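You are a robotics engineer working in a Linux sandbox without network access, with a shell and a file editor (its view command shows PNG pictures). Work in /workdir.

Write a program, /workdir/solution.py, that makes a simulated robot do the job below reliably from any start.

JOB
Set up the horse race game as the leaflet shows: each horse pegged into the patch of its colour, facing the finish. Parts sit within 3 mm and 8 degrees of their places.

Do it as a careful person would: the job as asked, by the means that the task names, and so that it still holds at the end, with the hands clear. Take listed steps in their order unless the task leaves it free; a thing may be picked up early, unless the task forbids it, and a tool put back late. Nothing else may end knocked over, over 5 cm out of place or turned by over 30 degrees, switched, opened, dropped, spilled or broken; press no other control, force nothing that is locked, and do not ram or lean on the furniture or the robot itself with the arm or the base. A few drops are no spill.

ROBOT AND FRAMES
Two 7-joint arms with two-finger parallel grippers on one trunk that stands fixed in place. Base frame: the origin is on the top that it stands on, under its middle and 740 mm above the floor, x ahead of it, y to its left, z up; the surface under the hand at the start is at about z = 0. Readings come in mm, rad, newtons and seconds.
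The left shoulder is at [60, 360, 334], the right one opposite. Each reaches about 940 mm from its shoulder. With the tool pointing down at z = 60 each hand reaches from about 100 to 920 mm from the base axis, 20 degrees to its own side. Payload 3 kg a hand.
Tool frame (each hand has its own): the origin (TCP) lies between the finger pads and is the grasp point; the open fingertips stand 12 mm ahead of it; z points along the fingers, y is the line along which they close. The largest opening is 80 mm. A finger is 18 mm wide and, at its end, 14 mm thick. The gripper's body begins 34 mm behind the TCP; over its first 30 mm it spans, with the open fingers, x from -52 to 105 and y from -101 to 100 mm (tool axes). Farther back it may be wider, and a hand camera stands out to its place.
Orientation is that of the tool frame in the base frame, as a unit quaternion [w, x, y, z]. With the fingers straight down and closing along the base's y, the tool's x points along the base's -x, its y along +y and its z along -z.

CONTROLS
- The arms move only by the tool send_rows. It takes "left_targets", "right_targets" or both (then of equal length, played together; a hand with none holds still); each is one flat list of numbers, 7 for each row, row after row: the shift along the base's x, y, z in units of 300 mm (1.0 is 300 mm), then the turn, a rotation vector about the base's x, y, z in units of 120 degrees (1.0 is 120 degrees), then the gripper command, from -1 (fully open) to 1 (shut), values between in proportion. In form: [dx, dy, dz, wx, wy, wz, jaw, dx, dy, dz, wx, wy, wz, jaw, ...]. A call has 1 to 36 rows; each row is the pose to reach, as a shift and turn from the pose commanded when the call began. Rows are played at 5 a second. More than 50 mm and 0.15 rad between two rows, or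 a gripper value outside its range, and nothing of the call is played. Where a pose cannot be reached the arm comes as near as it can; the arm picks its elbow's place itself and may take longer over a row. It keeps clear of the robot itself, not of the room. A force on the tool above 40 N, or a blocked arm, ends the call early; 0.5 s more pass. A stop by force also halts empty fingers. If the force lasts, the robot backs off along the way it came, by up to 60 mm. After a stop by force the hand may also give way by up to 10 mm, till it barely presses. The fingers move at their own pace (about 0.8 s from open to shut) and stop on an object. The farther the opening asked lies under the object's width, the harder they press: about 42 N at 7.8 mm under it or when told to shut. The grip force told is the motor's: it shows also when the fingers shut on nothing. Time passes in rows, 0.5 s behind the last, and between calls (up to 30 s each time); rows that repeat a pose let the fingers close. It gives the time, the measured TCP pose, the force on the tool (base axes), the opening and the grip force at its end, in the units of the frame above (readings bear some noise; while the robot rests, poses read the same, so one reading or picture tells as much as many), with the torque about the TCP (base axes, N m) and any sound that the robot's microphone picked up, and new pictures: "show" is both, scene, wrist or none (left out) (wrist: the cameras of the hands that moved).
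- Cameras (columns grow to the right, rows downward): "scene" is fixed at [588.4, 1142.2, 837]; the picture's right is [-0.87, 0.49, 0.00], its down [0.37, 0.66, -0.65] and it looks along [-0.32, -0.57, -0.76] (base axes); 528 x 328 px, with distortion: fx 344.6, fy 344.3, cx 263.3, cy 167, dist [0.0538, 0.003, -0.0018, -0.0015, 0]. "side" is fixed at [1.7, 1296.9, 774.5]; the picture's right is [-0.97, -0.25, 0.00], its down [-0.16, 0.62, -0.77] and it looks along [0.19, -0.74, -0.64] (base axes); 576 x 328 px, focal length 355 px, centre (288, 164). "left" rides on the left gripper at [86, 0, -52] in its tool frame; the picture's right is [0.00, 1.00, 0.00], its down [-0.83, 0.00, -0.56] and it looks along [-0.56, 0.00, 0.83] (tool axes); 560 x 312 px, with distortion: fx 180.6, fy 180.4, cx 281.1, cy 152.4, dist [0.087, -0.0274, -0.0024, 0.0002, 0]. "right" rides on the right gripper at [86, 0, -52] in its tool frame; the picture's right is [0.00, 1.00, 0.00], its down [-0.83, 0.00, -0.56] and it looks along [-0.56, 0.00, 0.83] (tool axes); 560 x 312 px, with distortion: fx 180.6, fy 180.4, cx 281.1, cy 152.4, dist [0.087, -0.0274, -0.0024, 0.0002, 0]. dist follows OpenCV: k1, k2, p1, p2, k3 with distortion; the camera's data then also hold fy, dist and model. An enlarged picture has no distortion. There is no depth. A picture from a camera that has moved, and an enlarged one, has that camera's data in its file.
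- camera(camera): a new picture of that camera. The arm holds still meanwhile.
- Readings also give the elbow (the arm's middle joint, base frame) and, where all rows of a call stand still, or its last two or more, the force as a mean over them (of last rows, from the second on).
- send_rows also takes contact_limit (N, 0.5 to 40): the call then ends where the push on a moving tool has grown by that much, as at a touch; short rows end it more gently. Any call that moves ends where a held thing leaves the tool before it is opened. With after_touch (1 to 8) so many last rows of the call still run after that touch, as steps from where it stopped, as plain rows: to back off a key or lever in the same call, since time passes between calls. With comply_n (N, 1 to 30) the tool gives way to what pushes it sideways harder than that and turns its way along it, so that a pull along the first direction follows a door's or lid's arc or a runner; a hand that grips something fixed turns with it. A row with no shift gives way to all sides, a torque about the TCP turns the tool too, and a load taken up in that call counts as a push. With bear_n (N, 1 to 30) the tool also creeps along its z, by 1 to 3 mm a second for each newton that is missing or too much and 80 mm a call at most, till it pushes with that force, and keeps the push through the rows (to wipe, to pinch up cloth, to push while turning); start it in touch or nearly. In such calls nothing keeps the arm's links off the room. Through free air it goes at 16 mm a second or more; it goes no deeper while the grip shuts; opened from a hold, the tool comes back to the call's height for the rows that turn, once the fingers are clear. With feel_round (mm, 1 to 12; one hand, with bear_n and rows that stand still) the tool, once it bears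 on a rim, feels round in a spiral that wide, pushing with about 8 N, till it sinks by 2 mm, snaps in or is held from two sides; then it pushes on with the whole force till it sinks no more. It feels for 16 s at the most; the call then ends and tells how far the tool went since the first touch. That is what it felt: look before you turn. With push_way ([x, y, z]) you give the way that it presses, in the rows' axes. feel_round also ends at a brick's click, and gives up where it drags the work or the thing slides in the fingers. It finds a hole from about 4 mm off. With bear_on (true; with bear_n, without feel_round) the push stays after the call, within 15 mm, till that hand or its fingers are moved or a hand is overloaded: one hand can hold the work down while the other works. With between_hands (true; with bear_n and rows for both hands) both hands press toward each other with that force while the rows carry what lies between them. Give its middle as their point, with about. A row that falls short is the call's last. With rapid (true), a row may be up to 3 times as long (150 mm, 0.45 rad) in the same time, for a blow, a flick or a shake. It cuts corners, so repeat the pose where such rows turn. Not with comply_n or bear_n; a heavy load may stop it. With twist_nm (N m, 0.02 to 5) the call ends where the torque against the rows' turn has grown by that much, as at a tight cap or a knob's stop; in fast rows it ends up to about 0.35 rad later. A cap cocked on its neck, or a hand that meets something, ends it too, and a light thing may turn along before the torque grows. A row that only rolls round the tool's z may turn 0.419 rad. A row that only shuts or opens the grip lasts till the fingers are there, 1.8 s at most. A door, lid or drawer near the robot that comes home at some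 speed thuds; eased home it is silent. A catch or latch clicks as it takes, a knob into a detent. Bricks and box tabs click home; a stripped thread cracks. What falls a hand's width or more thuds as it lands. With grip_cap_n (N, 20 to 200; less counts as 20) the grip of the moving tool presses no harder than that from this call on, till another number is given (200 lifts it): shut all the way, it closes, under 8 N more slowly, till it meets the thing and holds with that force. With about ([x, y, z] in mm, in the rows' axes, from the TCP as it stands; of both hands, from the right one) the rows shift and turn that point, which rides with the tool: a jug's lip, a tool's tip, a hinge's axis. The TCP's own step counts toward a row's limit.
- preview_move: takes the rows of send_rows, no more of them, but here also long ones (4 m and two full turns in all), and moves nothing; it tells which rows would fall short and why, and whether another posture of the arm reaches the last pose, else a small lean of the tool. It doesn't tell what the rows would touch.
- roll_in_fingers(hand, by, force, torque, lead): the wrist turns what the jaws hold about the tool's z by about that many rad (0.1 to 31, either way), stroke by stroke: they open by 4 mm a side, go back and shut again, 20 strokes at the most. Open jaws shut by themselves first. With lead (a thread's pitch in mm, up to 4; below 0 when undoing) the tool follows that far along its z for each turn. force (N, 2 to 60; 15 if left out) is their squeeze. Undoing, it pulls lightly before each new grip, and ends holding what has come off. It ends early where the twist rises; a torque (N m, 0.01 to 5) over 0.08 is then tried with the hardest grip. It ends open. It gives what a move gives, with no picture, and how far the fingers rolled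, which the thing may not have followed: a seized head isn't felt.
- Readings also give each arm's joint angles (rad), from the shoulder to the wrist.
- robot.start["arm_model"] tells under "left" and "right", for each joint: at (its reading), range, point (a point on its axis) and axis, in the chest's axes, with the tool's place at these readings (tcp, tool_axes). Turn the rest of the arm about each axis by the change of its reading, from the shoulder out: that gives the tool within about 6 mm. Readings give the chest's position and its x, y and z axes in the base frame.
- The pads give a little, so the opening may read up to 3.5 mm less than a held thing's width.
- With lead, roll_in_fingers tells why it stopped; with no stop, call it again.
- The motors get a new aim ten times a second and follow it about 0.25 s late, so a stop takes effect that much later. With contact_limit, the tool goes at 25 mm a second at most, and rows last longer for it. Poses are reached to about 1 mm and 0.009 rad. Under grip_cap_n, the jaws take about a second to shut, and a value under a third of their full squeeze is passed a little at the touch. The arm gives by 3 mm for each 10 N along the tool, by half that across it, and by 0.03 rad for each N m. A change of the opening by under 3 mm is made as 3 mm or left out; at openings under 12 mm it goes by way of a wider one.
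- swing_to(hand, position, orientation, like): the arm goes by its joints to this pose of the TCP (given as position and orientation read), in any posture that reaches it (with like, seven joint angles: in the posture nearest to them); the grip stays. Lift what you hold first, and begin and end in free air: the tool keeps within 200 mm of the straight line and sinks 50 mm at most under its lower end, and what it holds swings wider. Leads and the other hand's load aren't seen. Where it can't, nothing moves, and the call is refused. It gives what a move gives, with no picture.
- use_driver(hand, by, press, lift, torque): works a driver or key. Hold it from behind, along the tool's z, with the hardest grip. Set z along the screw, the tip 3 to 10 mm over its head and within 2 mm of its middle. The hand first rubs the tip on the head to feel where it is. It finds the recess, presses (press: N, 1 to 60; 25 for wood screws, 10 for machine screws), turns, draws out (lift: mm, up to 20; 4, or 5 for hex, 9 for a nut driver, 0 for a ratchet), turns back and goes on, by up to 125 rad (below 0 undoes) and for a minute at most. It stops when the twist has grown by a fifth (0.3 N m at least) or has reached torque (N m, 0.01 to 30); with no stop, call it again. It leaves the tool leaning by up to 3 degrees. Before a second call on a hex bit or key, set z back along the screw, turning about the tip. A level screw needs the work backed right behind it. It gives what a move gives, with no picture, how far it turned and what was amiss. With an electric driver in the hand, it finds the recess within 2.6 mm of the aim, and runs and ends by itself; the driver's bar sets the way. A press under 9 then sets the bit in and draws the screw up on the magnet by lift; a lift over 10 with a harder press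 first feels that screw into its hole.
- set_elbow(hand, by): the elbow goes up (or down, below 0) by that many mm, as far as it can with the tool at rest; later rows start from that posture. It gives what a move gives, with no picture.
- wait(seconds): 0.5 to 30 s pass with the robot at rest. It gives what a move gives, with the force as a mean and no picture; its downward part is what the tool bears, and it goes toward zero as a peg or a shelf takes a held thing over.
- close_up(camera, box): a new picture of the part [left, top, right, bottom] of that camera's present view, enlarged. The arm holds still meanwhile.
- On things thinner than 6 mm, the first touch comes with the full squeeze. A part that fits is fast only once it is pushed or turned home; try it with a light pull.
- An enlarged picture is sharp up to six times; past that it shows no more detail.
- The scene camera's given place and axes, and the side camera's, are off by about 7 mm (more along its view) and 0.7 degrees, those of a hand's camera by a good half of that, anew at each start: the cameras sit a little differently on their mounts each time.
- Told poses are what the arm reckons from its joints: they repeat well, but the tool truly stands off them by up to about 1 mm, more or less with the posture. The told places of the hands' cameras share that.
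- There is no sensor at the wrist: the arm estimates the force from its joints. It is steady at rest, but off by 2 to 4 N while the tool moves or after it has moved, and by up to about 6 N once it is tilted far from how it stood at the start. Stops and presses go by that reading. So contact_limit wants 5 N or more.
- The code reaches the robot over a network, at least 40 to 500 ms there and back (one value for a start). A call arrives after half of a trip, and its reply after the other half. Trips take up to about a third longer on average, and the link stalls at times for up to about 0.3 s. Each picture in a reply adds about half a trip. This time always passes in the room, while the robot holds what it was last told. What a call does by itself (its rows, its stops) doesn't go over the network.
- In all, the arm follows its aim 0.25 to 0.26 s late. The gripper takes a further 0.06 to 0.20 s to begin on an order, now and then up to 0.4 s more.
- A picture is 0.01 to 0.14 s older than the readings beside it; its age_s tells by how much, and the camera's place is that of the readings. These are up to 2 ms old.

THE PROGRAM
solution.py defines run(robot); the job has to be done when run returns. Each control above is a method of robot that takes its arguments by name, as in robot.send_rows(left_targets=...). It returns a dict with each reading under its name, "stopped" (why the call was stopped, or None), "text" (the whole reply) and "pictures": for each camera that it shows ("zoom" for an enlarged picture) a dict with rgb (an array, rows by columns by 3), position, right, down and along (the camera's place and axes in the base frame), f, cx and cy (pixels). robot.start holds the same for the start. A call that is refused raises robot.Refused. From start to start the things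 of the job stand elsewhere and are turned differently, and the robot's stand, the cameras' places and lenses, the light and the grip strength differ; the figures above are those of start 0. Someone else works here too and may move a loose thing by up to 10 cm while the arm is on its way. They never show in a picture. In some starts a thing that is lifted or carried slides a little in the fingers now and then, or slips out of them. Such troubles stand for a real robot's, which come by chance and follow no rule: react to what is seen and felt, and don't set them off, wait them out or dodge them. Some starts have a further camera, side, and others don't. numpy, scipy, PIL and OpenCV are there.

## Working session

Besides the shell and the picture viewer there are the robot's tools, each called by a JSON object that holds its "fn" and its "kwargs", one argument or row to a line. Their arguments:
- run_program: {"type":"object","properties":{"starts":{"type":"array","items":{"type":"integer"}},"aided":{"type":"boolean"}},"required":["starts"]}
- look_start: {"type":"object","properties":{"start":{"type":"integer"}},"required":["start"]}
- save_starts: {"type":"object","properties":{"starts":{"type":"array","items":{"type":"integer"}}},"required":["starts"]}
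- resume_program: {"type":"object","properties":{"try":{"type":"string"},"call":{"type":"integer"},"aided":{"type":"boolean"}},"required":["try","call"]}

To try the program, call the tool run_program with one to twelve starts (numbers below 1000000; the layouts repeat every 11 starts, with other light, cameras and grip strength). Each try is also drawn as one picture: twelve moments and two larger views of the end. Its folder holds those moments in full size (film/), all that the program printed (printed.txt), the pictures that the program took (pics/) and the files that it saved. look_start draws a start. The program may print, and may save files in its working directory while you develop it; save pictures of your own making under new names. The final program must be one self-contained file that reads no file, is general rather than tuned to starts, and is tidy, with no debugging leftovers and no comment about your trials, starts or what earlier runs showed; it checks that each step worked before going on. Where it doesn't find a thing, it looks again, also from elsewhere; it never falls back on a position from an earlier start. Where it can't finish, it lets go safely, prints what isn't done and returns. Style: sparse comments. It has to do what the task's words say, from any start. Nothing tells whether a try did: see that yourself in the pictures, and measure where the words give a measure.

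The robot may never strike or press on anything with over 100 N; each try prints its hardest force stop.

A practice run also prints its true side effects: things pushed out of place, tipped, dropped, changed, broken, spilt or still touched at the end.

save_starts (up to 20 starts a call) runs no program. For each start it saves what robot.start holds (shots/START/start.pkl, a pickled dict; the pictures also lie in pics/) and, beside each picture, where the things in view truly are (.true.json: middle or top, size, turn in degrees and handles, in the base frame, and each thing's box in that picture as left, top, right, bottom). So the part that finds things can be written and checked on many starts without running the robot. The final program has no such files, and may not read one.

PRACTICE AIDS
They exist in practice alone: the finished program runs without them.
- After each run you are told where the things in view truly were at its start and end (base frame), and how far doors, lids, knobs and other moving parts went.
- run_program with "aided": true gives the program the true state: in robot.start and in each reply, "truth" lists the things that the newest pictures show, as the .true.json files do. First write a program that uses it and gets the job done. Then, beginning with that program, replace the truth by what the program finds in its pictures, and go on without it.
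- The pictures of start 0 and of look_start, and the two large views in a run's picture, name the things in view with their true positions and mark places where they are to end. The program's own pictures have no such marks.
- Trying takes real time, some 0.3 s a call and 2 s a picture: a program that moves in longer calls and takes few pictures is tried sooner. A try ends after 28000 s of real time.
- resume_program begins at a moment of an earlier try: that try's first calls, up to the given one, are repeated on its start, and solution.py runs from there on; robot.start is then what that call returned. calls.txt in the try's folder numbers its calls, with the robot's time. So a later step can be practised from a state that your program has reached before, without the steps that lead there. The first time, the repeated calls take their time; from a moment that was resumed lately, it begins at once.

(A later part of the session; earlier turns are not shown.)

```bash
cd /workdir; ls runs/055_start1439; wc -l runs/055_start1439/log.txt; cut -c1-220 runs/055_start1439/log.txt | head -120
```

```text
calls.txt
film
film.png
log.txt
pics
printed.txt
rec.pkl
snap.pkl
solution.py
187 runs/055_start1439/log.txt
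   0    0.0    0 ===  cup [158.  18.   0.]
   0    0.0    2  plan cup [118.8 229.2  25. ] 1.5 [r c0.9 tilt30 roll0 at[-0.  0. 32.] w26+14] [r c0.6 tilt30 roll0 at[-0.  0. 32.] w26+7]
   0    0.0    2   pick
   4  698.0    2     fit inspect cup 0.07 [ 2.3 -1.5 -0.   0.   0.   0. ] yaw 0.0 tilt 0.0 
   4  698.0    2 HUNT cup
  13  711.0    4 tour [array([328.8, 410.4, 367.2])]
  20  721.9    4 tour [array([520.7, 193.9, 346.7]), array([201.9, -51.2, 367.5])]
  20  721.9    5     seat cup False False 0.00 0.00 
  20  721.9    5    search cup [(0.95, 46, 232, 12), (0.67, 46, 230, 12), (0.65, 35, 233, 12), (0.64, 35, 233, 12)]
  20  721.9    5 stock; missing [] True
  20  721.9    5  found cup [ 46.1 232.3  11.7] tilt 87 0 
  20  721.9    9  plan cup [ 46.1 232.3  11.7] 14.9 [r c4.5 tilt30 roll3 at[-8.  0. 15.] w50+14] <meet [475. 373. 255.] w26> [l c1.8 tilt30 roll0 at[-0.  0. 32.] w26+7]
  20  721.9    9   pick
  25  738.5   15     fit inspect cup 0.76 [ 1.   0.  -0.1  0.   0.  -0.4] yaw -92.4 tilt 87.0 
  27  744.2   15    closed True 49.0 50
  29  745.5   15     gauge 0.72 0.71 0.72 0.71 0.72 0.72 0.73 0.72 n8 0.73  [-0.2  0.1  0.1] [-0.  0. -0.] tilt 87.0 
  29  745.5   18  plan cup [ 46.1 232.3  72.5] 7.3 <meet [475. 373. 255.] w26> [l c1.8 tilt30 roll0 at[-0.  0. 32.] w26+7]
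  29  745.5   18   hand_over
  34  768.0   25    SWING STOPPED t: 768.0
left_position: [60.2, 775.0, 401.4]
left_orientation: [0.0, -0.374, 0.927, -0.001]
left_force: [-1.8, -4.1, -1.7]
left_ft_torque: [0.43, -0.25, 0.02]
left_grip_width: 39.9
left_finger_force: 0.1
left_joint angles: [-1.56, -0.45, -0.009, 2.349, -0.002, 1.243, -0.801]
left_elbow: [58.9, 297.0
  34  768.0   25    SOUND heard: thud, thud
  34  768.0   25 HALT in hand_over the cup slipped out
  34  768.0   25 HUNT cup
  41  769.9   26 tour [array([404.3,  48.8, 367.6])]
  46  774.7   27 tour [array([273.7, 249.1, 367.8])]
  46  774.7   27     seat cup False False 0.11 0.10 
  46  774.7   29    search cup [(0.3, 321, 242, 32), (0.26, 345, 242, 32), (0.26, 412, 223, 45), (0.23, 411, 222, 35), (0.21, 423, 217, 32)]
  46  774.7   43    tumbled cup [(0.23, 421, 232, 39, 133), (0.23, 415, 231, 45, 140), (0.21, 420, 232, 41, 138), (0.19, 416, 238, 39, 158)]
  46  774.7   43 stock; missing ['cup'] True
  83  831.5   45 tour [array([559. , 494.4, 356.7]), array([ 329.9, 1082. ,  356.6]), array([529.4, 319.5, 356.5]), array([299. , 371.6, 357.4]), array([370.9, 492.3, 380. ])]
  83  831.5   48     seat cup False False 0.07 0.11 
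  83  831.5   49    search cup [(1.03, 415, -50, 12), (1.03, 415, -50, 12), (0.8, 413, -52, 12), (0.74, 415, -46, 12), (0.56, 360, 616, 34)]
  83  831.5   53    tumbled cup [(0.97, 418, -42, 19, 87), (0.97, 418, -43, 19, 87), (0.96, 418, -42, 19, 87), (0.89, 417, -46, 16, 115)]
  83  831.5   53 stock; missing [] True
  83  831.5   53  found cup [415.1 -50.   11.8] tilt 87 2 
  83  831.5   60  plan cup [415.1 -50.   11.8] NO WAY
  83  831.5   60 MAKE ROOM cup [415.1 -50.   11.8]
  83  831.5   61   hindrance []
  83  831.5  115 SHOVE cup [415.1 -50.   11.8] left tilt 30 [302.9  54.   22.9] [ 22.1 -17.2   0. ]
  87  868.4  115     fit inspect cup 0.00 [ 0.  0.  0.  0. -0. -0.] yaw -132.8 tilt 87.1 
  87  868.4  115     fit inspect cup 0.00 [ 0.  0.  0.  0. -0. -0.] yaw 53.0 tilt 87.1 
  87  868.4  115     fit inspect cup 0.00 [ 0.  0.  0. -0.  0. -0.] yaw 20.3 tilt 114.7 
  87  868.4  115 HUNT cup
  92  871.8  116 tour [array([547.6,  49.5, 379.7])]
  97  876.6  117 tour [array([ 392.8, -313. ,  380.1])]
  97  876.6  117     seat cup False False 0.00 0.00 
  97  876.6  118    search cup [(0.75, 417, -46, 12), (0.64, 418, -44, 12), (0.57, 419, -41, 12), (0.49, 414, -42, 12)]
  97  876.6  125    tumbled cup [(0.86, 420, -44, 18, 89), (0.84, 419, -44, 17, 91), (0.82, 419, -44, 17, 88), (0.7, 420, -43, 16, 94)]
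  97  876.6  125 stock; missing [] True
  97  876.6  125  found cup [419.6 -44.2  17.6] tilt 89 1 
  97  876.6  125   shoved to [419.6 -44.2  17.6] 
  97  876.6  132  plan cup [419.6 -44.2  17.6] NO WAY
  97  876.6  132 MAKE ROOM cup [419.6 -44.2  17.6]
  97  876.6  133   hindrance []
  97  876.6  204 SHOVE cup [419.6 -44.2  17.6] left tilt 45 [364.8  46.6  39.8] [ 15.9 -25.4   0. ]
 102  913.1  204     fit inspect cup 0.74 [-2.3 -2.   0.2  0.   0.  -0.6] yaw -133.5 tilt 88.6 
 102  913.1  204     fit inspect cup 0.72 [-4.7 -7.1  0.   0.   0.  -1.6] yaw -134.8 tilt 87.0 
 107  922.9  204   shoved to [436.2 -69.6  17.6] 
 107  922.9  204 HUNT cup
 112  926.2  204 tour [array([458.7, 228.7, 356.5])]
 117  930.5  205 tour [array([548.6, -69.8, 380. ])]
 117  930.5  205     seat cup False False 0.00 0.00 
 117  930.5  206    search cup [(0.93, 418, -45, 12), (0.61, 421, -40, 12), (0.59, 421, -43, 12), (0.52, 411, -33, 25)]
 117  930.5  213    tumbled cup [(0.95, 419, -44, 17, 87), (0.95, 419, -44, 17, 86), (0.93, 419, -44, 17, 86), (0.93, 419, -44, 17, 86)]
 117  930.5  213 stock; missing [] True
 117  930.5  213  found cup [418.8 -44.   17.1] tilt 87 0 
 117  930.5  221  plan cup [418.8 -44.   17.1] NO WAY
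 117  930.5  221 MAKE ROOM cup [418.8 -44.   17.1]
 117  930.5  222   hindrance []
 117  930.5  294 SHOVE cup [418.8 -44.   17.1] left tilt 45 [364.2  46.5  39.8] [ 15.9 -25.4   0. ]
 122  965.5  294     fit inspect cup 0.79 [-0.9 -1.8  0.2 -0.  -0.  -1.1] yaw 62.8 tilt 86.8 
 127  975.1  294   shoved to [433.7 -68.7  17.1] 
 127  975.1  294 HUNT cup
 132  978.4  295 tour [array([458.6, 229.7, 356.7])]
 137  982.6  295 tour [array([547.1, -68.7, 380.3])]
 137  982.6  295     seat cup False False 0.00 0.00 
 137  982.6  296    search cup [(0.93, 418, -45, 12), (0.73, 419, -45, 12), (0.6, 420, -40, 12), (0.52, 411, -33, 25)]
 137  982.6  303    tumbled cup [(0.97, 419, -44, 17, 87), (0.96, 419, -44, 17, 87), (0.96, 419, -44, 17, 86), (0.96, 419, -44, 17, 86)]
 137  982.6  303 stock; missing [] True
 137  982.6  303  found cup [418.6 -44.   17. ] tilt 87 0 
 137  982.6  311  plan cup [418.6 -44.   17. ] NO WAY
 137  982.6  311 MAKE ROOM cup [418.6 -44.   17. ]
 137  982.6  312   hindrance []
 137  982.6  380 SHOVE cup [418.6 -44.   17. ] left tilt 45 [364.   46.6  39.8] [ 15.9 -25.4   0. ]
 142 1017.9  380     fit inspect cup 0.78 [-1.  -2.   0.3 -0.  -0.  -1.4] yaw 43.9 tilt 87.0 
 147 1027.8  380   shoved to [434.3 -69.5  17. ] 
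 147 1027.8  380 HUNT cup
 152 1031.1  381 tour [array([458.7, 228.4, 357.1])]
 157 1035.4  381 tour [array([548. , -69.7, 380.2])]
 157 1035.4  382     seat cup False False 0.00 0.00 
 157 1035.4  382    search cup [(0.91, 418, -45, 12), (0.63, 419, -40, 12), (0.56, 420, -43, 12), (0.49, 410, -33, 25)]
 157 1035.4  389    tumbled cup [(0.95, 419, -44, 17, 87), (0.95, 419, -44, 17, 87), (0.95, 419, -44, 17, 86), (0.95, 419, -44, 17, 86)]
 157 1035.4  389 stock; missing [] True
 157 1035.4  389  found cup [418.7 -44.1  17.2] tilt 87 0 
 157 1035.4  397  plan cup [418.7 -44.1  17.2] NO WAY
 157 1035.4  397 MAKE ROOM cup [418.7 -44.1  17.2]
 157 1035.4  398   hindrance []
 157 1035.4  470 SHOVE cup [418.7 -44.1  17.2] left tilt 45 [363.6  47.2  39.8] [ 15.9 -25.4   0. ]
 162 1070.7  470     fit inspect cup 0.80 [-1.  -1.7  0.1 -0.  -0.  -1.1] yaw -134.0 tilt 87.3 
 167 1080.4  470   shoved to [434.8 -69.5  17.2] 
 167 1080.4  470 HUNT cup
 172 1083.7  471 tour [array([458.6, 228.7, 357.1])]
 177 1088.0  471 tour [array([547.9, -69.8, 379.7])]
 177 1088.0  472     seat cup False False 0.00 0.00 
 177 1088.0  472    search cup [(0.9, 418, -44, 12), (0.58, 420, -42, 12), (0.56, 420, -40, 12), (0.51, 410, -33, 25)]
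 177 1088.0  479    tumbled cup [(0.95, 419, -44, 17, 87), (0.94, 419, -44, 17, 87), (0.94, 419, -44, 17, 87), (0.93, 419, -44, 17, 86)]
 177 1088.0  479 stock; missing [] True
 177 1088.0  479  found cup [418.9 -43.7  17.4] tilt 87 0 
 177 1088.0  487  plan cup [418.9 -43.7  17.4] NO WAY
 177 1088.0  487 MAKE ROOM cup [418.9 -43.7  17.4]
 177 1088.0  488   hindrance []
 177 1088.0  561 SHOVE cup [418.9 -43.7  17.4] left tilt 45 [363.8  47.7  39.8] [ 15.9 -25.4   0. ]
 182 1123.2  561     fit inspect cup 0.79 [-0.8 -1.8  0.2 -0.  -0.  -1.2] yaw 22.9 tilt 87.0 
```

View /workdir/runs/055_start1439/film.png

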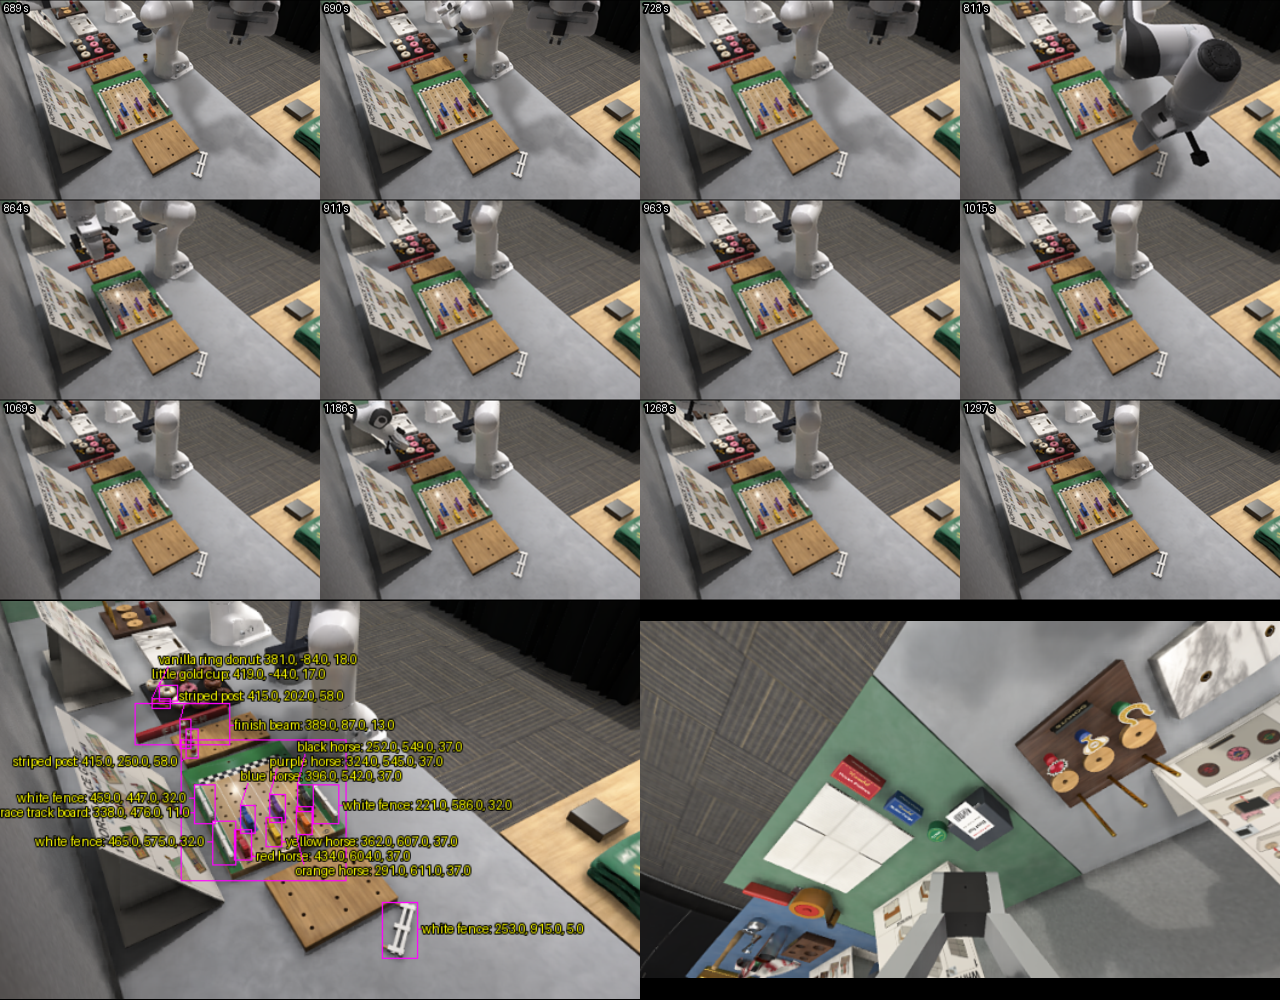

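```bash
cd /workdir; cat src/f_cell.py src/h_planning.py
```

```text
# ---------------------------------------------------------------- the table and what is on it

NEXT_GAME = 425


class Thing:
    def __init__(self, name, shape, colour):
        self.name, self.shape, self.colour = name, shape, colour
        self.T, self.known, self.is_sure = None, False, True
        self.rivals, self.not_at, self.doubts, self.shoves = [], [], 0, 0
        self.colours = np.where(shape.colours == "own", colour, shape.colours)
        self.shades = sorted(set(self.colours) - {""})
        self.palette = np.where(self.colours == "", -1, np.searchsorted(self.shades, self.colours))

    @property
    def centre(self):
        return apply(self.T, self.shape.centre)

    def solids(self):
        return [] if self.T is None else [box.at(self.T) for box in self.shape.boxes]


class Cell:
    def __init__(self, robot):
        self.robot = robot
        self.arms = [Arm(self, side) for side in ("left", "right")]
        self.board, self.leaflet = Thing("board", BOARD, "wood"), Thing("leaflet", LEAFLET, "wood")
        self.blocks = [Thing("block", shape, "wood") for shape in BLOCKS]
        self.parts = ([Thing(f"{colour} horse", HORSE, colour) for colour in PATCHES]
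                      + [Thing("fence", FENCE, "white") for _ in range(4)] + [Thing("cup", CUP, "gold")]
                      + [Thing("post", POST, "red") for _ in range(2)] + [Thing("beam", BEAM, "red")])
        self.surveyed = self.heard_fall = False

    def call(self, control, **arguments):
        try:
            reply = getattr(self.robot, control)(**arguments)
        except self.robot.Refused as refusal:
            raise Refusal(f"{control} was refused") from refusal
        self.heard_fall |= "thud" in reply["text"]
        if "left_position" in reply:
            for arm in self.arms:
                arm.read(reply)
        return reply

    def bounds(self):
        """Room that the arms keep out of: the walls, the next game, and where nothing has been looked at."""
        wall = self.board.T[1, 3] + 1020 if self.board.known else max(510, self.robot.start["left_position"][1] + 140)
        out = [Box((715, -2000, 0), (900, 2000, 1200)), Box((-500, wall, 0), (900, 2000, 1200)),
               Box((-1200, -2000, -500), (-220, 2000, 170))]
        if self.board.T is None:
            return out + [Box((-100, -2000, 0), (800, 2000, 280))]
        x, y = self.board.T[:2, 3]
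        out += [Box((440, -2000, 0), (900, y - 620, 285)), Box((160, -2000, 0), (900, y - 620, 130)),
                Box((160, -2000, 0), (900, y - 470, 35))]
        if self.leaflet.T is None:
            out.append(Box((x + 140, y - 300, 0), (900, y + 300, 275)))
        return out if self.surveyed else out + [Box((-100, -2000, 0), (900, 2000, 115))]

    def low_air(self):
        """Layers that a swing leaves as soon as it can: over the whole table, and a thicker one over the next game."""
        layers = [Box((-100, -2000, -500), (900, 2000, 40))]
        return layers if self.board.T is None else layers + [Box((-100, -2000, -500), (900, self.board.T[1, 3] - NEXT_GAME, 150))]

    def floors(self):
        return [solid for thing in [self.board] + self.blocks for solid in thing.solids()]

    def fixtures(self):
        return self.bounds() + self.leaflet.solids()

    def part_solids(self, but=None):
        return [solid for part in self.parts if part is not but for solid in part.solids()]

    def solids(self, but=None):
        return [TABLE] + self.floors() + self.fixtures() + self.part_solids(but)

    def obstructions(self, part):
        return self.floors() + self.leaflet.solids()[:1] + self.part_solids(part)

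    def holder(self, part):
        return next((arm for arm in self.arms if arm.load is part), None)

    def sits_in(self, part, name, slot):
        return part.name == name and part.known and not self.holder(part) and part.shape.offset(part.T, self.board.T @ slot) < 3

    def is_seated(self, part):
        return any(self.sits_in(part, *step) for step in SLOTS)

    def loose(self):
        return [part for part in self.parts if part.known and not self.holder(part) and not self.is_seated(part)]

    def is_filled(self, name, slot):
        return any(self.sits_in(part, name, slot) for part in self.parts)

    def unfilled(self):
        return [(name, slot) for name, slot in SLOTS if not self.is_filled(name, slot)]

    def stands_on(self, part, floor):
        return part.T is not None and not self.holder(part) and floor.solids()[0].distance(part.centre * [1, 1, 0]) < 2

    def move_floor(self, floor, T):
        """Sets the pose of the board or a block, and takes along what stands on it."""
        if floor.T is not None:
            T = max(T @ floor.shape.symmetries, key=lambda option: option[:3, 0] @ floor.T[:3, 0])
            for part in self.parts:
                if self.stands_on(part, floor):
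                    part.T = T @ inv(floor.T) @ part.T
        floor.T, floor.known = T, True

    def photograph(self, camera, lo, hi, zoom=None):
        """The part lo to hi of a camera's view, in one enlargement or, at a given zoom, pieced together from several."""
        full = np.array(self.robot.start["pictures"][camera]["rgb"].shape[1::-1], float)
        lo, hi = np.clip(lo, 0, full - 20), np.clip(hi, 20, full)
        size = full / max(zoom or 1, min(6, (full / (hi - lo)).min()))
        counts = np.ceil((hi - lo - size - 1) / (size - 8)).clip(0).astype(int) + 1
        starts = [np.linspace(a, b - s, n) if n > 1 else [np.clip((a + b - s) / 2, 0, f - s)]
                  for a, b, s, n, f in zip(lo, hi, size, counts, full)]
        tiles = [self.call("close_up", camera=camera, box=[*corner.tolist(), *(corner + size).tolist()])["pictures"]["zoom"]
                 for corner in lattice(*starts)]
        if len(tiles) == 1:
            return tiles[0]
        f = tiles[0]["f"]
        corners = np.array([(np.array([[0, 0], full - 1]) - [t["cx"], t["cy"]]) * f / t["f"] for t in tiles])
        grid = corners.reshape(*counts, 2, 2)
        origin = np.array([grid[0, :, 0, 0].max(), grid[:, 0, 0, 1].max()])
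        extent = np.array([grid[-1, :, 1, 0].min(), grid[:, -1, 1, 1].min()]) - origin
        canvas = np.zeros((int(extent[1]), int(extent[0]), 4), np.float32)
        for tile, corner in zip(tiles, corners[:, 0] - origin):
            layer = np.dstack([tile["rgb"], np.ones(tile["rgb"].shape[:2])]).astype(np.float32)
            layer = cv2.warpAffine(layer, np.c_[np.eye(2) * f / tile["f"], corner], canvas.shape[1::-1])
            shared, filled = (layer[..., 3] > .999) & (canvas[..., 3] > .999), layer[..., 3] > .999
            if shared.sum() > 200:
                layer[..., :3] *= np.median((canvas[shared, :3] + 1) / (layer[shared, :3] + 1), 0)
            canvas[filled] = layer[filled]
        canvas = canvas[..., :3].clip(0, 255).astype(np.uint8)
        return dict(tiles[0], rgb=canvas, cx=-origin[0], cy=-origin[1])


# ---------------------------------------------------------------- choosing grips

# A hold is the part's pose in the tool frame; a station is where and how an arm takes or leaves the part.
Hold = namedtuple("Hold", "T width cost")
Station = namedtuple("Station", "cost arm hold T q opening closing")
Meeting = namedtuple("Meeting", "giver giving taker taking hold T")
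RISE, BACK_OFF, HANDOVER_COST = 60, 55, 5
AJAR, PUSH_GAP = 15, 6
BEHIND, ON_TOP = Hold(EYE, 0, 0), Hold(EYE, 0, 0)

# Closing axis, middle of the gripped spot, width there and a cost.
GRIP_SPOTS = {
    HORSE: [(s * axis, *rest) for s in (1, -1) for axis, *rest in (
        (Y_AXIS, (0, 0, 22), 10, 0), (Y_AXIS, (-10, 0, 23), 10, .5), (Y_AXIS, (10, 0, 24), 10, .4), (Y_AXIS, (17, 0, 31), 10, 1.5),
        (X_AXIS, (0, 0, 25), 62, 1.5), (X_AXIS, (0, 0, -1), 50, .5), (Z_AXIS, (-3, 0, 15), 30.5, 1.5))],
    FENCE: [(Y_AXIS, (x, 0, z), width, cost + (z - 19) / 20) for z in (19, 25)
            for x, width, cost in ((0, 10, .1), (-24, 8, 0), (24, 8, 0), (-48, 10, 1.5), (48, 10, 1.5))]
    + [(Z_AXIS, (0, 0, 15), 30, .5), (Z_AXIS, (-30, 0, 18.5), 20, .3), (Z_AXIS, (30, 0, 18.5), 20, .3)],
    CUP: [(Y_AXIS, (0, 0, 32), 25.6, 0), (Y_AXIS, (0, 0, 2), 22, .5), (Z_AXIS, (0, 0, 15), 50, 2)],
    POST: [(Y_AXIS, (0, 0, z), 14, cost) for z, cost in ((18, .5), (32, .2), (46, 0), (57, 0), (67, .3))],
    BEAM: [(axis, (x, 0, z), width, abs(x) / 100) for axis, z, width in ((Y_AXIS, 14, 16), (Z_AXIS, 13, 26))
           for x in (-75, -55, -30, 0, 30, 55, 75)]}
# Roll and yaw by which the hand may be askew to the part, from square on to bold.
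SKEWS = [[(0, 0)], list(lattice((0, -4, 4, -8, 8), (0,))),
         [*lattice((0, -8, 8, -16, 16), (0, -15, 15, -30, 30)), *lattice((-25, 25, -35, 35), (0,))]]


def is_watchable(shape, hold):
    """Whether the hand's camera can tell how far along a held beam is, by its lettering or an end."""
    d = apply(inv(CAMERA) @ hold, np.array([(x, 0, shape.hi[2]) for x in (shape.lo[0], shape.hi[0])]))
    return shape is not BEAM or abs(hold[1, 2]) > .9 or (np.abs(d[:, 1]) < .72 * d[:, 2]).any()


def is_end_on(shape, hold):
    """Whether the hand's camera looks along a held post, which hides how it leans."""
    return shape is POST and abs(unit(hold[:3, 3] - CAMERA[:3, 3]) @ hold[:3, 2]) > .95


@functools.cache
def holds_of(shape):
    holds = []
    for axis, centre, width, cost in GRIP_SPOTS[shape]:
        pitches = [0] if shape.is_round and axis[2] else np.arange(0, 360, 15)
        tools = np.array([frame(axis, np.roll(np.abs(axis), 1), centre) @ turn("y", pitch) @ shift(z=-depth)
                          for pitch, depth in lattice(pitches, (0, 4.5, 8.5) + (13,) * bool(axis[2]))])
        X = apply(inv(tools), shape.skin[::3])
        free = np.minimum(clearance(PALM, X, 5) - 3.5, clearance(fingers(width + 1), X, 1)).min(1) > 0
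        holds += [Hold(inv(T), width, cost + (np.linalg.norm(T[:3, 3] - centre) / 8) ** 2) for T in tools[free]]
    return [hold._replace(cost=hold.cost + 2 * is_end_on(shape, hold.T)) for hold in holds if is_watchable(shape, hold.T)]


def crowding(gap, least):
    return np.where(gap < least, np.inf, 2 * (1 - np.minimum(gap, 9) / 9) ** 2)


def hand_cost(cell, part, tools, opening):
    """A cost for each tool pose that grows as the hand nears anything but the part."""
    X = apply(tools, hand_points(opening))
    others = [apply(other.T, other.shape.hull) for other in cell.parts if other is not part and other.T is not None]
    others = np.vstack(others + [np.zeros((0, 3))])
    others = others[np.linalg.norm(others - tools[:, :3, 3].mean(0), axis=1) < 240]
    return (crowding(clearance([TABLE] + cell.floors(), X, 9).min(1), 1.2) / 2
            + crowding(clearance(cell.fixtures(), X, 9).min(1), 1.5)
            + crowding(clearance(PALM + fingers(opening), apply(inv(tools), others), 9).min(1, initial=9), 1.5))


def askew(tools, pivots, roll, yaw):
    axes = unit(np.cross(tools[:, :3, 1], Z_AXIS))
    turns = Rotation.from_rotvec(np.radians(yaw) * Z_AXIS) * Rotation.from_rotvec(np.radians(roll) * axes)
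    out = tools.copy()
    out[:, :3, :3], out[:, :3, 3] = turns.as_matrix() @ tools[:, :3, :3], pivots + turns.apply(tools[:, :3, 3] - pivots)
    return out


def approaches(cell, part, T, holds, skews, placing):
    """The free tool poses from above for the part at T: rows of cost, hold number, pose and opening."""
    square = T @ part.shape.symmetries[:, None] @ inv(np.array([hold.T for hold in holds]))
    slant = np.abs(square[..., 2, 1])
    turns, which = np.nonzero((square[..., 2, 2] < -.45) & (slant < np.clip(slant.min(0) + .05, .2, .2 if placing else .72)))
    square, found = square[turns, which], []
    widths = np.array([hold.width for hold in holds])[which]
    for roll, yaw in skews if len(square) else ():
        tools = askew(square, (T if placing else square)[..., :3, 3], roll, yaw)
        cost = abs(roll) / (3 if placing else 5) + abs(yaw) / 8 + 3 * (1 + tools[:, 2, 2])
        cost += placing * 10 * (tools[:, 2, 2] + .68).clip(0) + 8 * (np.abs(square[:, 2, 1]) - .2).clip(0)
        wanted = apply(tools, hand_points(10, fine=False))[..., 2].min(1) > 1
        for width, (spare, price) in itertools.product(set(widths), ((7, 0),) if placing else ((14, 0), (7, .8))):
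            rows = np.flatnonzero(wanted & (widths == width))
            opening = min(80, width + spare + .6 * abs(yaw) + .3 * abs(roll) * (not placing))
            if len(rows) and (roll or yaw) and not placing:
                rows = rows[clearance(PALM + fingers(opening), apply(inv(tools[rows]) @ T, part.shape.skin[::5]), 3).min(1) > 2]
            for i, near in zip(rows, hand_cost(cell, part, tools[rows], opening)) if len(rows) else ():
                wanted[i] = near > .8
                if near < np.inf:
                    found.append((cost[i] + near + price, which[i], tools[i], opening))
    return found


def stations(cell, part, found, holds, arms, closing=EYE):
    """For each arm and hold the best of the approaches, the cheapest first. Closing is a move that has to follow."""
    best, tools = {}, np.array([row[2] for row in found])
    for arm in arms if found else ():
        q, strain = arm.free_postures(closing @ tools, shift(z=RISE) @ tools, cell.solids(part), arm.other.berth(arm.other.rest))
        totals = strain + arm.reluctance + [row[0] + HANDOVER_COST * (closing is not EYE) for row in found]
        for i in np.argsort(totals)[:np.isfinite(totals).sum()]:
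            _, number, tool, opening = found[i]
            best.setdefault((arm, number), Station(totals[i], arm, holds[number], tool, q[i], opening, closing))
    return sorted(best.values(), key=lambda station: station.cost + station.hold.cost)


def takings(cell, part, holds, boldness):
    pegged = clearance(cell.floors(), apply(part.T, part.shape.hull)).min() < -5
    skews = SKEWS[min(boldness, 2 - pegged) * (not part.shape.is_round)]
    return stations(cell, part, approaches(cell, part, part.T, holds, skews, False), holds, cell.arms)


def hinged_leavings(cell, fence, goal, holds, arms, end):
    """Ways to set a fence ajar, with the peg at one end in its hole, and then to push its other end home."""
    reach = end * PEG_REACH[FENCE]
    yaw = end * AJAR * np.sign((inv(cell.board.T) @ goal)[1, 3])
    T = goal @ shift(reach) @ turn("z", yaw) @ shift(z=3) @ turn("y", end * 4.2) @ shift(-reach)
    if clearance(cell.part_solids(fence), apply(T, FENCE.hull)).min() < 3:
        return []
    free, home = (apply(place, np.array([-1.1 * reach, 0, 25])) * [1, 1, 0] for place in (T, goal))
    closing = shift(*home) @ turn("z", yaw / 2) @ shift(*-free)
    found = [(cost, number, tool, opening) for cost, number, tool, opening in approaches(cell, fence, T, holds, SKEWS[0], True)
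             if np.linalg.norm((tool[:3, 3] - free)[:2]) < 9 and hand_cost(cell, fence, closing @ tool[None], opening + 6) < np.inf]
    return stations(cell, fence, found, holds, arms, closing)


def leavings(cell, part, goal, holds, arms, boldness):
    strays = [solid for other in cell.loose() if other is not part for solid in other.solids()]
    if clearance(strays, apply(goal, part.shape.skin[::5])).min() < 2:
        return []
    skews = SKEWS[min(boldness, 1) * (not part.shape.is_round)]
    found = stations(cell, part, approaches(cell, part, goal, holds, skews, True), holds, arms)
    if part.shape is FENCE and boldness and not any(station.cost < HANDOVER_COST + 2 for station in found):
        found += [station for end in (1, -1) for station in hinged_leavings(cell, part, goal, holds, arms, end)]
    return sorted(found, key=lambda station: station.cost + station.hold.cost)


def sharing_costs(shape, first, seconds):
    """How well each second hold goes with the first: costs, and the second's tool pose in the first's frame."""
    tools = first.T @ shape.symmetries[::1 + shape.is_round, None] @ inv(np.array([hold.T for hold in seconds]))
    mine, gap = PALM + fingers(first.width + 10), np.zeros(tools.shape[:2])
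    apart = np.linalg.norm(tools[..., :3, 3] - 150 * tools[..., :3, 2] + 150 * Z_AXIS, axis=-1) > 150
    for width in {hold.width for hold in seconds}:
        rows = np.array([hold.width == width for hold in seconds]) & apart
        gap[rows] = clearance(mine, apply(tools[rows], hand_points(width + 14, fine=False)), 15).min(1, initial=15)
    cost = 1.5 * crowding(gap * .6, 2.5) + .6 * np.abs(tools[..., 2, 2] + .2)
    return cost.min(0), tools[cost.argmin(0), np.arange(len(seconds))]


def meeting(cell, part, giver, first, second, relative):
    """Postures in which the giver, with the first hold, can pass the part on, or None."""
    taker = giver.other
    sweeps = [relative @ shift(z=-back) for back in (0, 15, 35)] + [shift(z=back) @ relative for back in (15, 35)]
    if clearance(PALM + fingers(first.width + 10), apply(np.array(sweeps), hand_points(second.width + 14))).min() < 3.5:
        return None
    wrists = np.array([-200 * Z_AXIS, apply(relative, -200 * Z_AXIS)])
    across = unit(wrists[1] - wrists[0]) * np.sign(taker.chain.shoulder[1])
    middle = relative[:3, 3] / 2
    up = wrists.mean(0) - middle + [1, .1, 0]
    local = inv(frame(across, unit(up - (up @ across) * across), middle))
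    board = cell.board.T[1, 3]
    sideways = np.linspace(0, .8 * board, 2 + int(abs(board) / 150))
    places = lattice((300, 390, 480), sideways, (190, 260, 340), (-35, 0, 35), (0, 35, 70))
    tools = np.array([shift(x, y, z) @ turn("z", yaw) @ turn("y", -pitch) @ local for x, y, z, yaw, pitch in places])
    solids = cell.solids(part)
    giving, cost = giver.free_postures(tools, tools @ shift(z=-BACK_OFF), solids, [])
    taking, strain = taker.free_postures(tools @ relative, tools @ relative @ shift(z=-BACK_OFF), solids, [])
    cost = .5 * (cost + strain) + (places[:, 2] - 190) / 200 + np.abs(places[:, 1] - board) / 500
    laden = np.vstack([hand_points(first.width + 10, fine=False), apply(first.T, part.shape.hull)])
    for i in np.argsort(cost)[:min(40, np.isfinite(cost).sum())]:
        sides = (giver, giving[i], laden, taking[i]), (taker, taking[i], hand_points(second.width + 14, fine=False), giving[i])
        if all(arm.room(q, points, solids + STAND + arm.other.links(opposite)[:WRIST + 2])[0] > 22
               for arm, q, points, opposite in sides):
            return Meeting(giver, giving[i], taker, taking[i], second, relative)
    return None


def relays(cell, part, starts, ends):
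    """Ways from a start to an end by one or two hand-overs: their costs, ends and hand-overs, the cheapest first."""
    shape, holds, ways = part.shape, holds_of(part.shape), []
    for start in starts[:30]:
        others = [end for end in ends if end.arm is not start.arm][:60]
        for end, cost, relative in zip(others, *sharing_costs(shape, start.hold, [end.hold for end in others])) if others else ():
            ways.append((HANDOVER_COST + cost + end.hold.cost, start, end, [(start.arm, start.hold, end.hold, relative)]))
    if min((way[0] + way[1].cost + way[2].cost for way in ways), default=np.inf) > 3.2 * HANDOVER_COST:
        prices = np.array([hold.cost for hold in holds])
        for arm in cell.arms:
            firsts, lasts = ([(s, *sharing_costs(shape, s.hold, holds)) for s in [s for s in side if s.arm is arm][:10]]
                             for side in (starts, ends))
            for (start, there, outward), (end, back, inward) in itertools.product(firsts, lasts):
                i = np.argmin(there + back + prices)
                steps = [(arm, start.hold, holds[i], outward[i]), (arm.other, holds[i], end.hold, inv(inward[i]))]
                ways.append((2 * HANDOVER_COST + there[i] + back[i] + prices[i] + end.hold.cost, start, end, steps))
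    ways = [(cost + start.cost + start.hold.cost + end.cost, start, end, steps) for cost, start, end, steps in ways]
    return sorted((way for way in ways if way[0] < np.inf), key=lambda way: way[0])


def plan(cell, part, goal):
    """The cheapest way to bring the part to its goal: its cost and the stations and meetings on it, none if there is no way."""
    holds, holder, best = holds_of(part.shape), cell.holder(part), (np.inf, [])
    for boldness, enough in enumerate((7, 30, 0)):
        if holder:
            starts = [Station(0, holder, holder.held(), None, None, None, None)]
            ends = leavings(cell, part, goal, [starts[0].hold], [holder], boldness)
        else:
            starts, ends = takings(cell, part, holds, boldness), []
        if not ends or ends[0].cost > 2 * HANDOVER_COST:
            ends += leavings(cell, part, goal, holds, cell.arms, boldness)
        direct = [(start.cost + start.hold.cost + end.cost, [start, end]) for start in starts for end in ends
                  if start.arm is end.arm and start.hold is end.hold]
        best = min(direct + [best], key=lambda way: way[0])
        for cost, start, end, steps in relays(cell, part, starts, ends)[:12] if boldness and best[0] > 2 * HANDOVER_COST else ():
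            meetings = [meeting(cell, part, *step) for step in steps] if cost < best[0] else [None]
            if all(meetings):
                best = cost, [start, *meetings, end]
        if best[0] < enough:
            break
    return best


def hindrance(cell, part, goal, spot):
    """The seated part, if any, that has to come out again before this one can be gripped and set in."""
    def has_way_without(group):
        homes = [other.T for other in group]
        for other in group:
            other.T = shift(z=-500) @ other.T
        has_way = takings(cell, part, holds, 1) and leavings(cell, part, goal, holds, cell.arms, 1)
        for other, home in zip(group, homes):
            other.T = home
        return has_way

    holds = holds_of(part.shape)
    gaps = {other: clearance(other.solids(), spot, 200) for other in cell.parts if cell.is_seated(other)}
    near = sorted((other for other in gaps if gaps[other] < 150), key=gaps.get)[:4]
    beam = [other for other in gaps if other.shape is BEAM]
    groups = [[], beam] + [[other] for other in near] + [near[:count] for count in range(2, len(near) + 1)]
    for group in groups if near else ():
        group = list(dict.fromkeys(beam + group)) if group else []
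        if has_way_without(group):
            return group[:1]
    return []


def slides(cell, part):
    """Level shifts by which the part can be pushed over what it lies on, the shortest first."""
    X, floors, found = apply(part.T, part.shape.hull), cell.floors(), []
    limits = [(solid, min(solid.distance(X).min() - 3, 1)) for solid in cell.solids(part)[1:] + STAND]
    for bearing in np.radians(heading(cell.board.T[:3, 0]) + np.arange(0, 360, 2.5)):
        steps = np.arange(0, 400, 8)[:, None] * [np.cos(bearing), np.sin(bearing), 0]
        feet = (part.centre + steps) * [1, 1, 0] + Z_AXIS
        free = ((clearance(floors, feet) < 0) | (clearance(floors, feet[0]) > 0)) & (feet[:, 0] >= min(feet[0, 0], 60))
        for solid, least in limits:
            free &= clearance([solid], X + steps[:, None], 2).min(1) > least
        found += list(steps[np.logical_and.accumulate(free)][3:])
    return sorted(found, key=np.linalg.norm)


def tips_at(spot, yaw, tilt):
    """The tool pose that has the lowest edge of the shut fingers at a spot."""
    return shift(*spot) @ turn("z", yaw) @ DOWNWARD @ turn("y", tilt) @ shift(9 * np.sign(tilt), 0, -12)


def touches(cell, part, tools, costs, hold):
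    """The stations for those poses of the shut fingers that are free, the cheapest first."""
    costs = costs + hand_cost(cell, part, np.array(tools), 0) if tools else np.zeros(0)
    found = [(costs[i], i, tools[i], 0) for i in np.flatnonzero(costs < np.inf)]
    return stations(cell, part, found, [hold] * len(tools), cell.arms)


def pushes(cell, part, way):
    """The ways to set the shut fingers down behind the part so as to push it this way."""
    track = shift(*part.centre[:2]) @ turn("z", heading(way))
    X, tools, costs = apply(inv(track) @ part.T, part.shape.skin[::3]), [], []
    levels = [level for level in (3, 8, 14, BOARD_HEIGHT + 3) if X[:, 2].min() - 3 < level < X[:, 2].max() - 5]
    for aside, level, yaw, tilt in lattice((0, -14, 14), levels, np.arange(0, 360, 15), np.arange(-60, 61, 15)):
        T = tips_at((0, aside, level), yaw, tilt)
        low = apply(T, hand_points(0))
        low = low[low[:, 2] < max(X[:, 2].max(), level) + 3]
        ahead = X[(X[:, 1] > low[:, 1].min() - 4) & (X[:, 1] < low[:, 1].max() + 4) & (X[:, 2] > level + 3)]
        if len(ahead) > 5:
            tools.append(track @ shift(ahead[:, 0].min() - low[:, 0].max() - PUSH_GAP) @ T)
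            costs.append(abs(aside) / 4 + level / 20 + abs(tilt) / 30 + 1.5 * abs(np.sin(np.radians(2 * yaw))))
    return touches(cell, part, tools, costs, BEHIND)


def drags(cell, part):
    """The ways to set the shut fingers on top of a part that lies flat, so as to draw it along."""
    X, spots = apply(part.T, part.shape.skin), []
    top = X[(part.shape.normals @ part.T[2, :3] > .95) & (X[:, 2] > X[:, 2].max() - 5) & (np.ptp(X[:, 2]) < 28)]
    breadth = (np.linalg.norm(top[:, None] - top, axis=-1) < 7).sum(1)
    for i in np.argsort(-breadth):
        if breadth[i] > breadth.max() / 2 and all(np.linalg.norm(top[i] - spot) > max(11, part.shape.size / 9) for spot in spots):
            spots.append(top[i])
    ways = list(itertools.product(spots, range(0, 360, 15), (0, -10, 10, -20, 20, -30, 30, -45, 45)))
    costs = [np.linalg.norm(spot - part.centre) / 20 + abs(tilt) / 30 + 4 * part.shape.is_round for spot, _, tilt in ways]
    return touches(cell, part, [tips_at(*way) for way in ways], costs, ON_TOP)


def clear_share(cell, part, push, step):
    """How much of this shift the pushing arm can make while it stays clear."""
    arm, shares, hand = push.arm, span(0, 1, 15 / np.linalg.norm(step)), hand_points(0, fine=False)
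    tools, track = np.array([shift(*share * step) @ push.T for share in shares]), [push.q]
    tops, robot = [push.q], arm.other.berth(arm.other.rest)
    for T in tools[np.logical_and.accumulate(hand_cost(cell, part, tools, 0) < np.inf)][1:]:
        q = arm.nearest_posture(T, track[-1])
        above = None if q is None else arm.moved(q, RISE)
        if above is None or arm.travel(q, track[-1]) > .6 or arm.chain.slack(np.array([q, above])).min() < .08:
            break
        track.append(q)
        tops.append(above)
    gaps = np.min([arm.room(track, hand[:0], cell.solids(part)), arm.room(track, hand, robot), arm.room(tops, hand, robot)], 0)
    return shares[:len(track)][np.logical_and.accumulate(gaps > 2)].max(initial=0)


def shoving(cell, part):
    """How to push or draw a part that can't be gripped to where it can, or at least has more room; or None."""
    home, goals, best = part.T, [], (np.inf, None)
    from_above = [] if part.shape is CUP else drags(cell, part)
    lengthwise = heading(home[:3, (part.shape.hi - part.shape.lo).argmax()])
    for step in slides(cell, part):
        length = np.linalg.norm(step)
        if all(length / 40 < price + 12 and np.linalg.norm(step - other) > 20 + length / 8 for price, other in goals):
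            part.T = shift(*step) @ home
            grips = [grip.cost + grip.hold.cost for grip in takings(cell, part, holds_of(part.shape), 0)]
            room = clearance(cell.leaflet.solids() + KEEP_OFF, part.centre, 130)
            room += clearance(cell.part_solids(part), part.centre, 50)
            slant = abs(np.sin(2 * np.radians(heading(step) - lengthwise)))
            goals.append((length / 40 + min(grips + [40 - room / 8]) + 3 - room / 60 + 3 * slant, step))
    part.T = home
    for price, step in sorted(goals, key=lambda goal: goal[0])[:40]:
        step = step + PUSH_GAP * unit(step)
        for push in from_above[:30] + pushes(cell, part, step)[:30] if price + 1 < best[0] else ():
            share = clear_share(cell, part, push, step) if price + push.cost < best[0] else 0
            cost = price + push.cost + (share < 1) * (16 - 12 * share)
            if share * np.linalg.norm(step) > 20 + PUSH_GAP and cost < best[0]:
                best = cost, push._replace(closing=shift(*share * step))
    return best[1]
```

```bash
cd /workdir; ls runs/055_start1439/pics | grep png | sed -n 1,80p | tr '\n' ' '; sed -n 120,187p runs/055_start1439/log.txt | cut -c1-160 | grep -v -E "tour|search|tumbled|seat|stock"
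```

```text
423_scene.png 424_left.png 425_right.png 430_zoom.png 436_zoom.png 437_zoom.png 438_zoom.png 439_zoom.png 441_zoom.png 442_zoom.png 443_zoom.png 444_zoom.png 446_zoom.png 452_zoom.png 456_zoom.png 464_zoom.png 465_zoom.png 466_zoom.png 467_zoom.png 468_zoom.png 469_zoom.png 471_zoom.png 472_zoom.png 473_zoom.png 474_zoom.png 479_zoom.png 480_zoom.png 481_zoom.png 482_zoom.png 483_zoom.png 484_zoom.png 487_zoom.png 488_zoom.png 489_zoom.png 490_zoom.png 491_zoom.png 492_zoom.png 495_zoom.png 496_zoom.png 497_zoom.png 498_zoom.png 499_zoom.png 500_zoom.png 502_zoom.png 503_zoom.png 504_zoom.png 505_zoom.png 506_zoom.png 507_zoom.png 509_zoom.png 510_zoom.png 511_zoom.png 512_zoom.png 517_zoom.png 519_zoom.png 520_zoom.png 521_zoom.png 522_zoom.png 524_zoom.png 525_zoom.png 526_zoom.png 527_zoom.png 533_zoom.png 540_zoom.png 541_zoom.png 542_zoom.png 543_zoom.png 545_zoom.png 546_zoom.png 547_zoom.png 548_zoom.png 554_zoom.png 561_zoom.png 562_zoom.png 563_zoom.png 564_zoom.png 566_zoom.png 567_zoom.png 568_zoom.png 569_zoom.png  182 1123.2  561     fit inspect cup 0.79 [-0.8 -1.8  0.2 -0.  -0.  -1.2] yaw 22.9 tilt 87.0 
 187 1133.1  561   shoved to [434.9 -68.6  17.4] 
 187 1133.1  561 HUNT cup
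 197 1140.9  570  found cup [418.5 -43.8  17.1] tilt 86 0 
 197 1140.9  578  plan cup [418.5 -43.8  17.1] NO WAY
 197 1140.9  578 MAKE ROOM cup [418.5 -43.8  17.1]
 197 1140.9  579   hindrance []
 197 1140.9  647 SHOVE cup [418.5 -43.8  17.1] left tilt 45 [363.8  46.9  39.8] [ 15.9 -25.4   0. ]
 202 1176.2  648     fit inspect cup 0.75 [-0.7 -1.8  0.2 -0.  -0.  -0.7] yaw 41.7 tilt 86.1 
 207 1186.2  648   shoved to [434.3 -69.   17.1] 
 207 1186.2  648 HUNT cup
 217 1194.0  657  found cup [418.7 -43.8  17.5] tilt 86 1 
 217 1194.0  664  plan cup [418.7 -43.8  17.5] NO WAY
 217 1194.0  664 MAKE ROOM cup [418.7 -43.8  17.5]
 217 1194.0  665   hindrance []
 217 1194.0  738 SHOVE cup [418.7 -43.8  17.5] left tilt 45 [364.   47.1  39.8] [ 15.9 -25.4   0. ]
 222 1229.1  738     fit inspect cup 0.79 [-0.2 -1.3  0.1 -0.  -0.  -1.1] yaw -111.1 tilt 86.4 
 222 1229.1  738     fit inspect cup 0.74 [-4.6 -8.5  0.1 -0.  -0.  -1. ] yaw -134.6 tilt 87.0 
 227 1239.0  738   shoved to [434.2 -68.8  17.5] 
 227 1239.0  738 HUNT cup
 237 1246.5  747  found cup [418.8 -43.7  17.3] tilt 86 0 
 237 1246.5  755  plan cup [418.8 -43.7  17.3] NO WAY
 237 1246.5  755 MAKE ROOM cup [418.8 -43.7  17.3]
 237 1246.5  756   hindrance []
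 237 1246.5  756 HALT in make_room there is no way to bring the cup to its place
 237 1246.5  756 HUNT cup
 247 1271.9  765  found cup [418.8 -43.4  18.7] tilt 87 1 
 247 1271.9  773  plan cup [418.8 -43.4  18.7] NO WAY
 247 1271.9  773 MAKE ROOM cup [418.8 -43.4  18.7]
 247 1271.9  774   hindrance []
 247 1271.9  774 HALT in make_room there is no way to bring the cup to its place
 247 1271.9  774 HUNT cup
 257 1295.8  783  found cup [418.4 -43.7  17.7] tilt 87 1 
 257 1295.8  791  plan cup [418.4 -43.7  17.7] NO WAY
 257 1295.8  791 MAKE ROOM cup [418.4 -43.7  17.7]
 257 1295.8  792   hindrance []
 257 1295.8  792 HALT in make_room there is no way to bring the cup to its place
 257 1295.8  792 end
```

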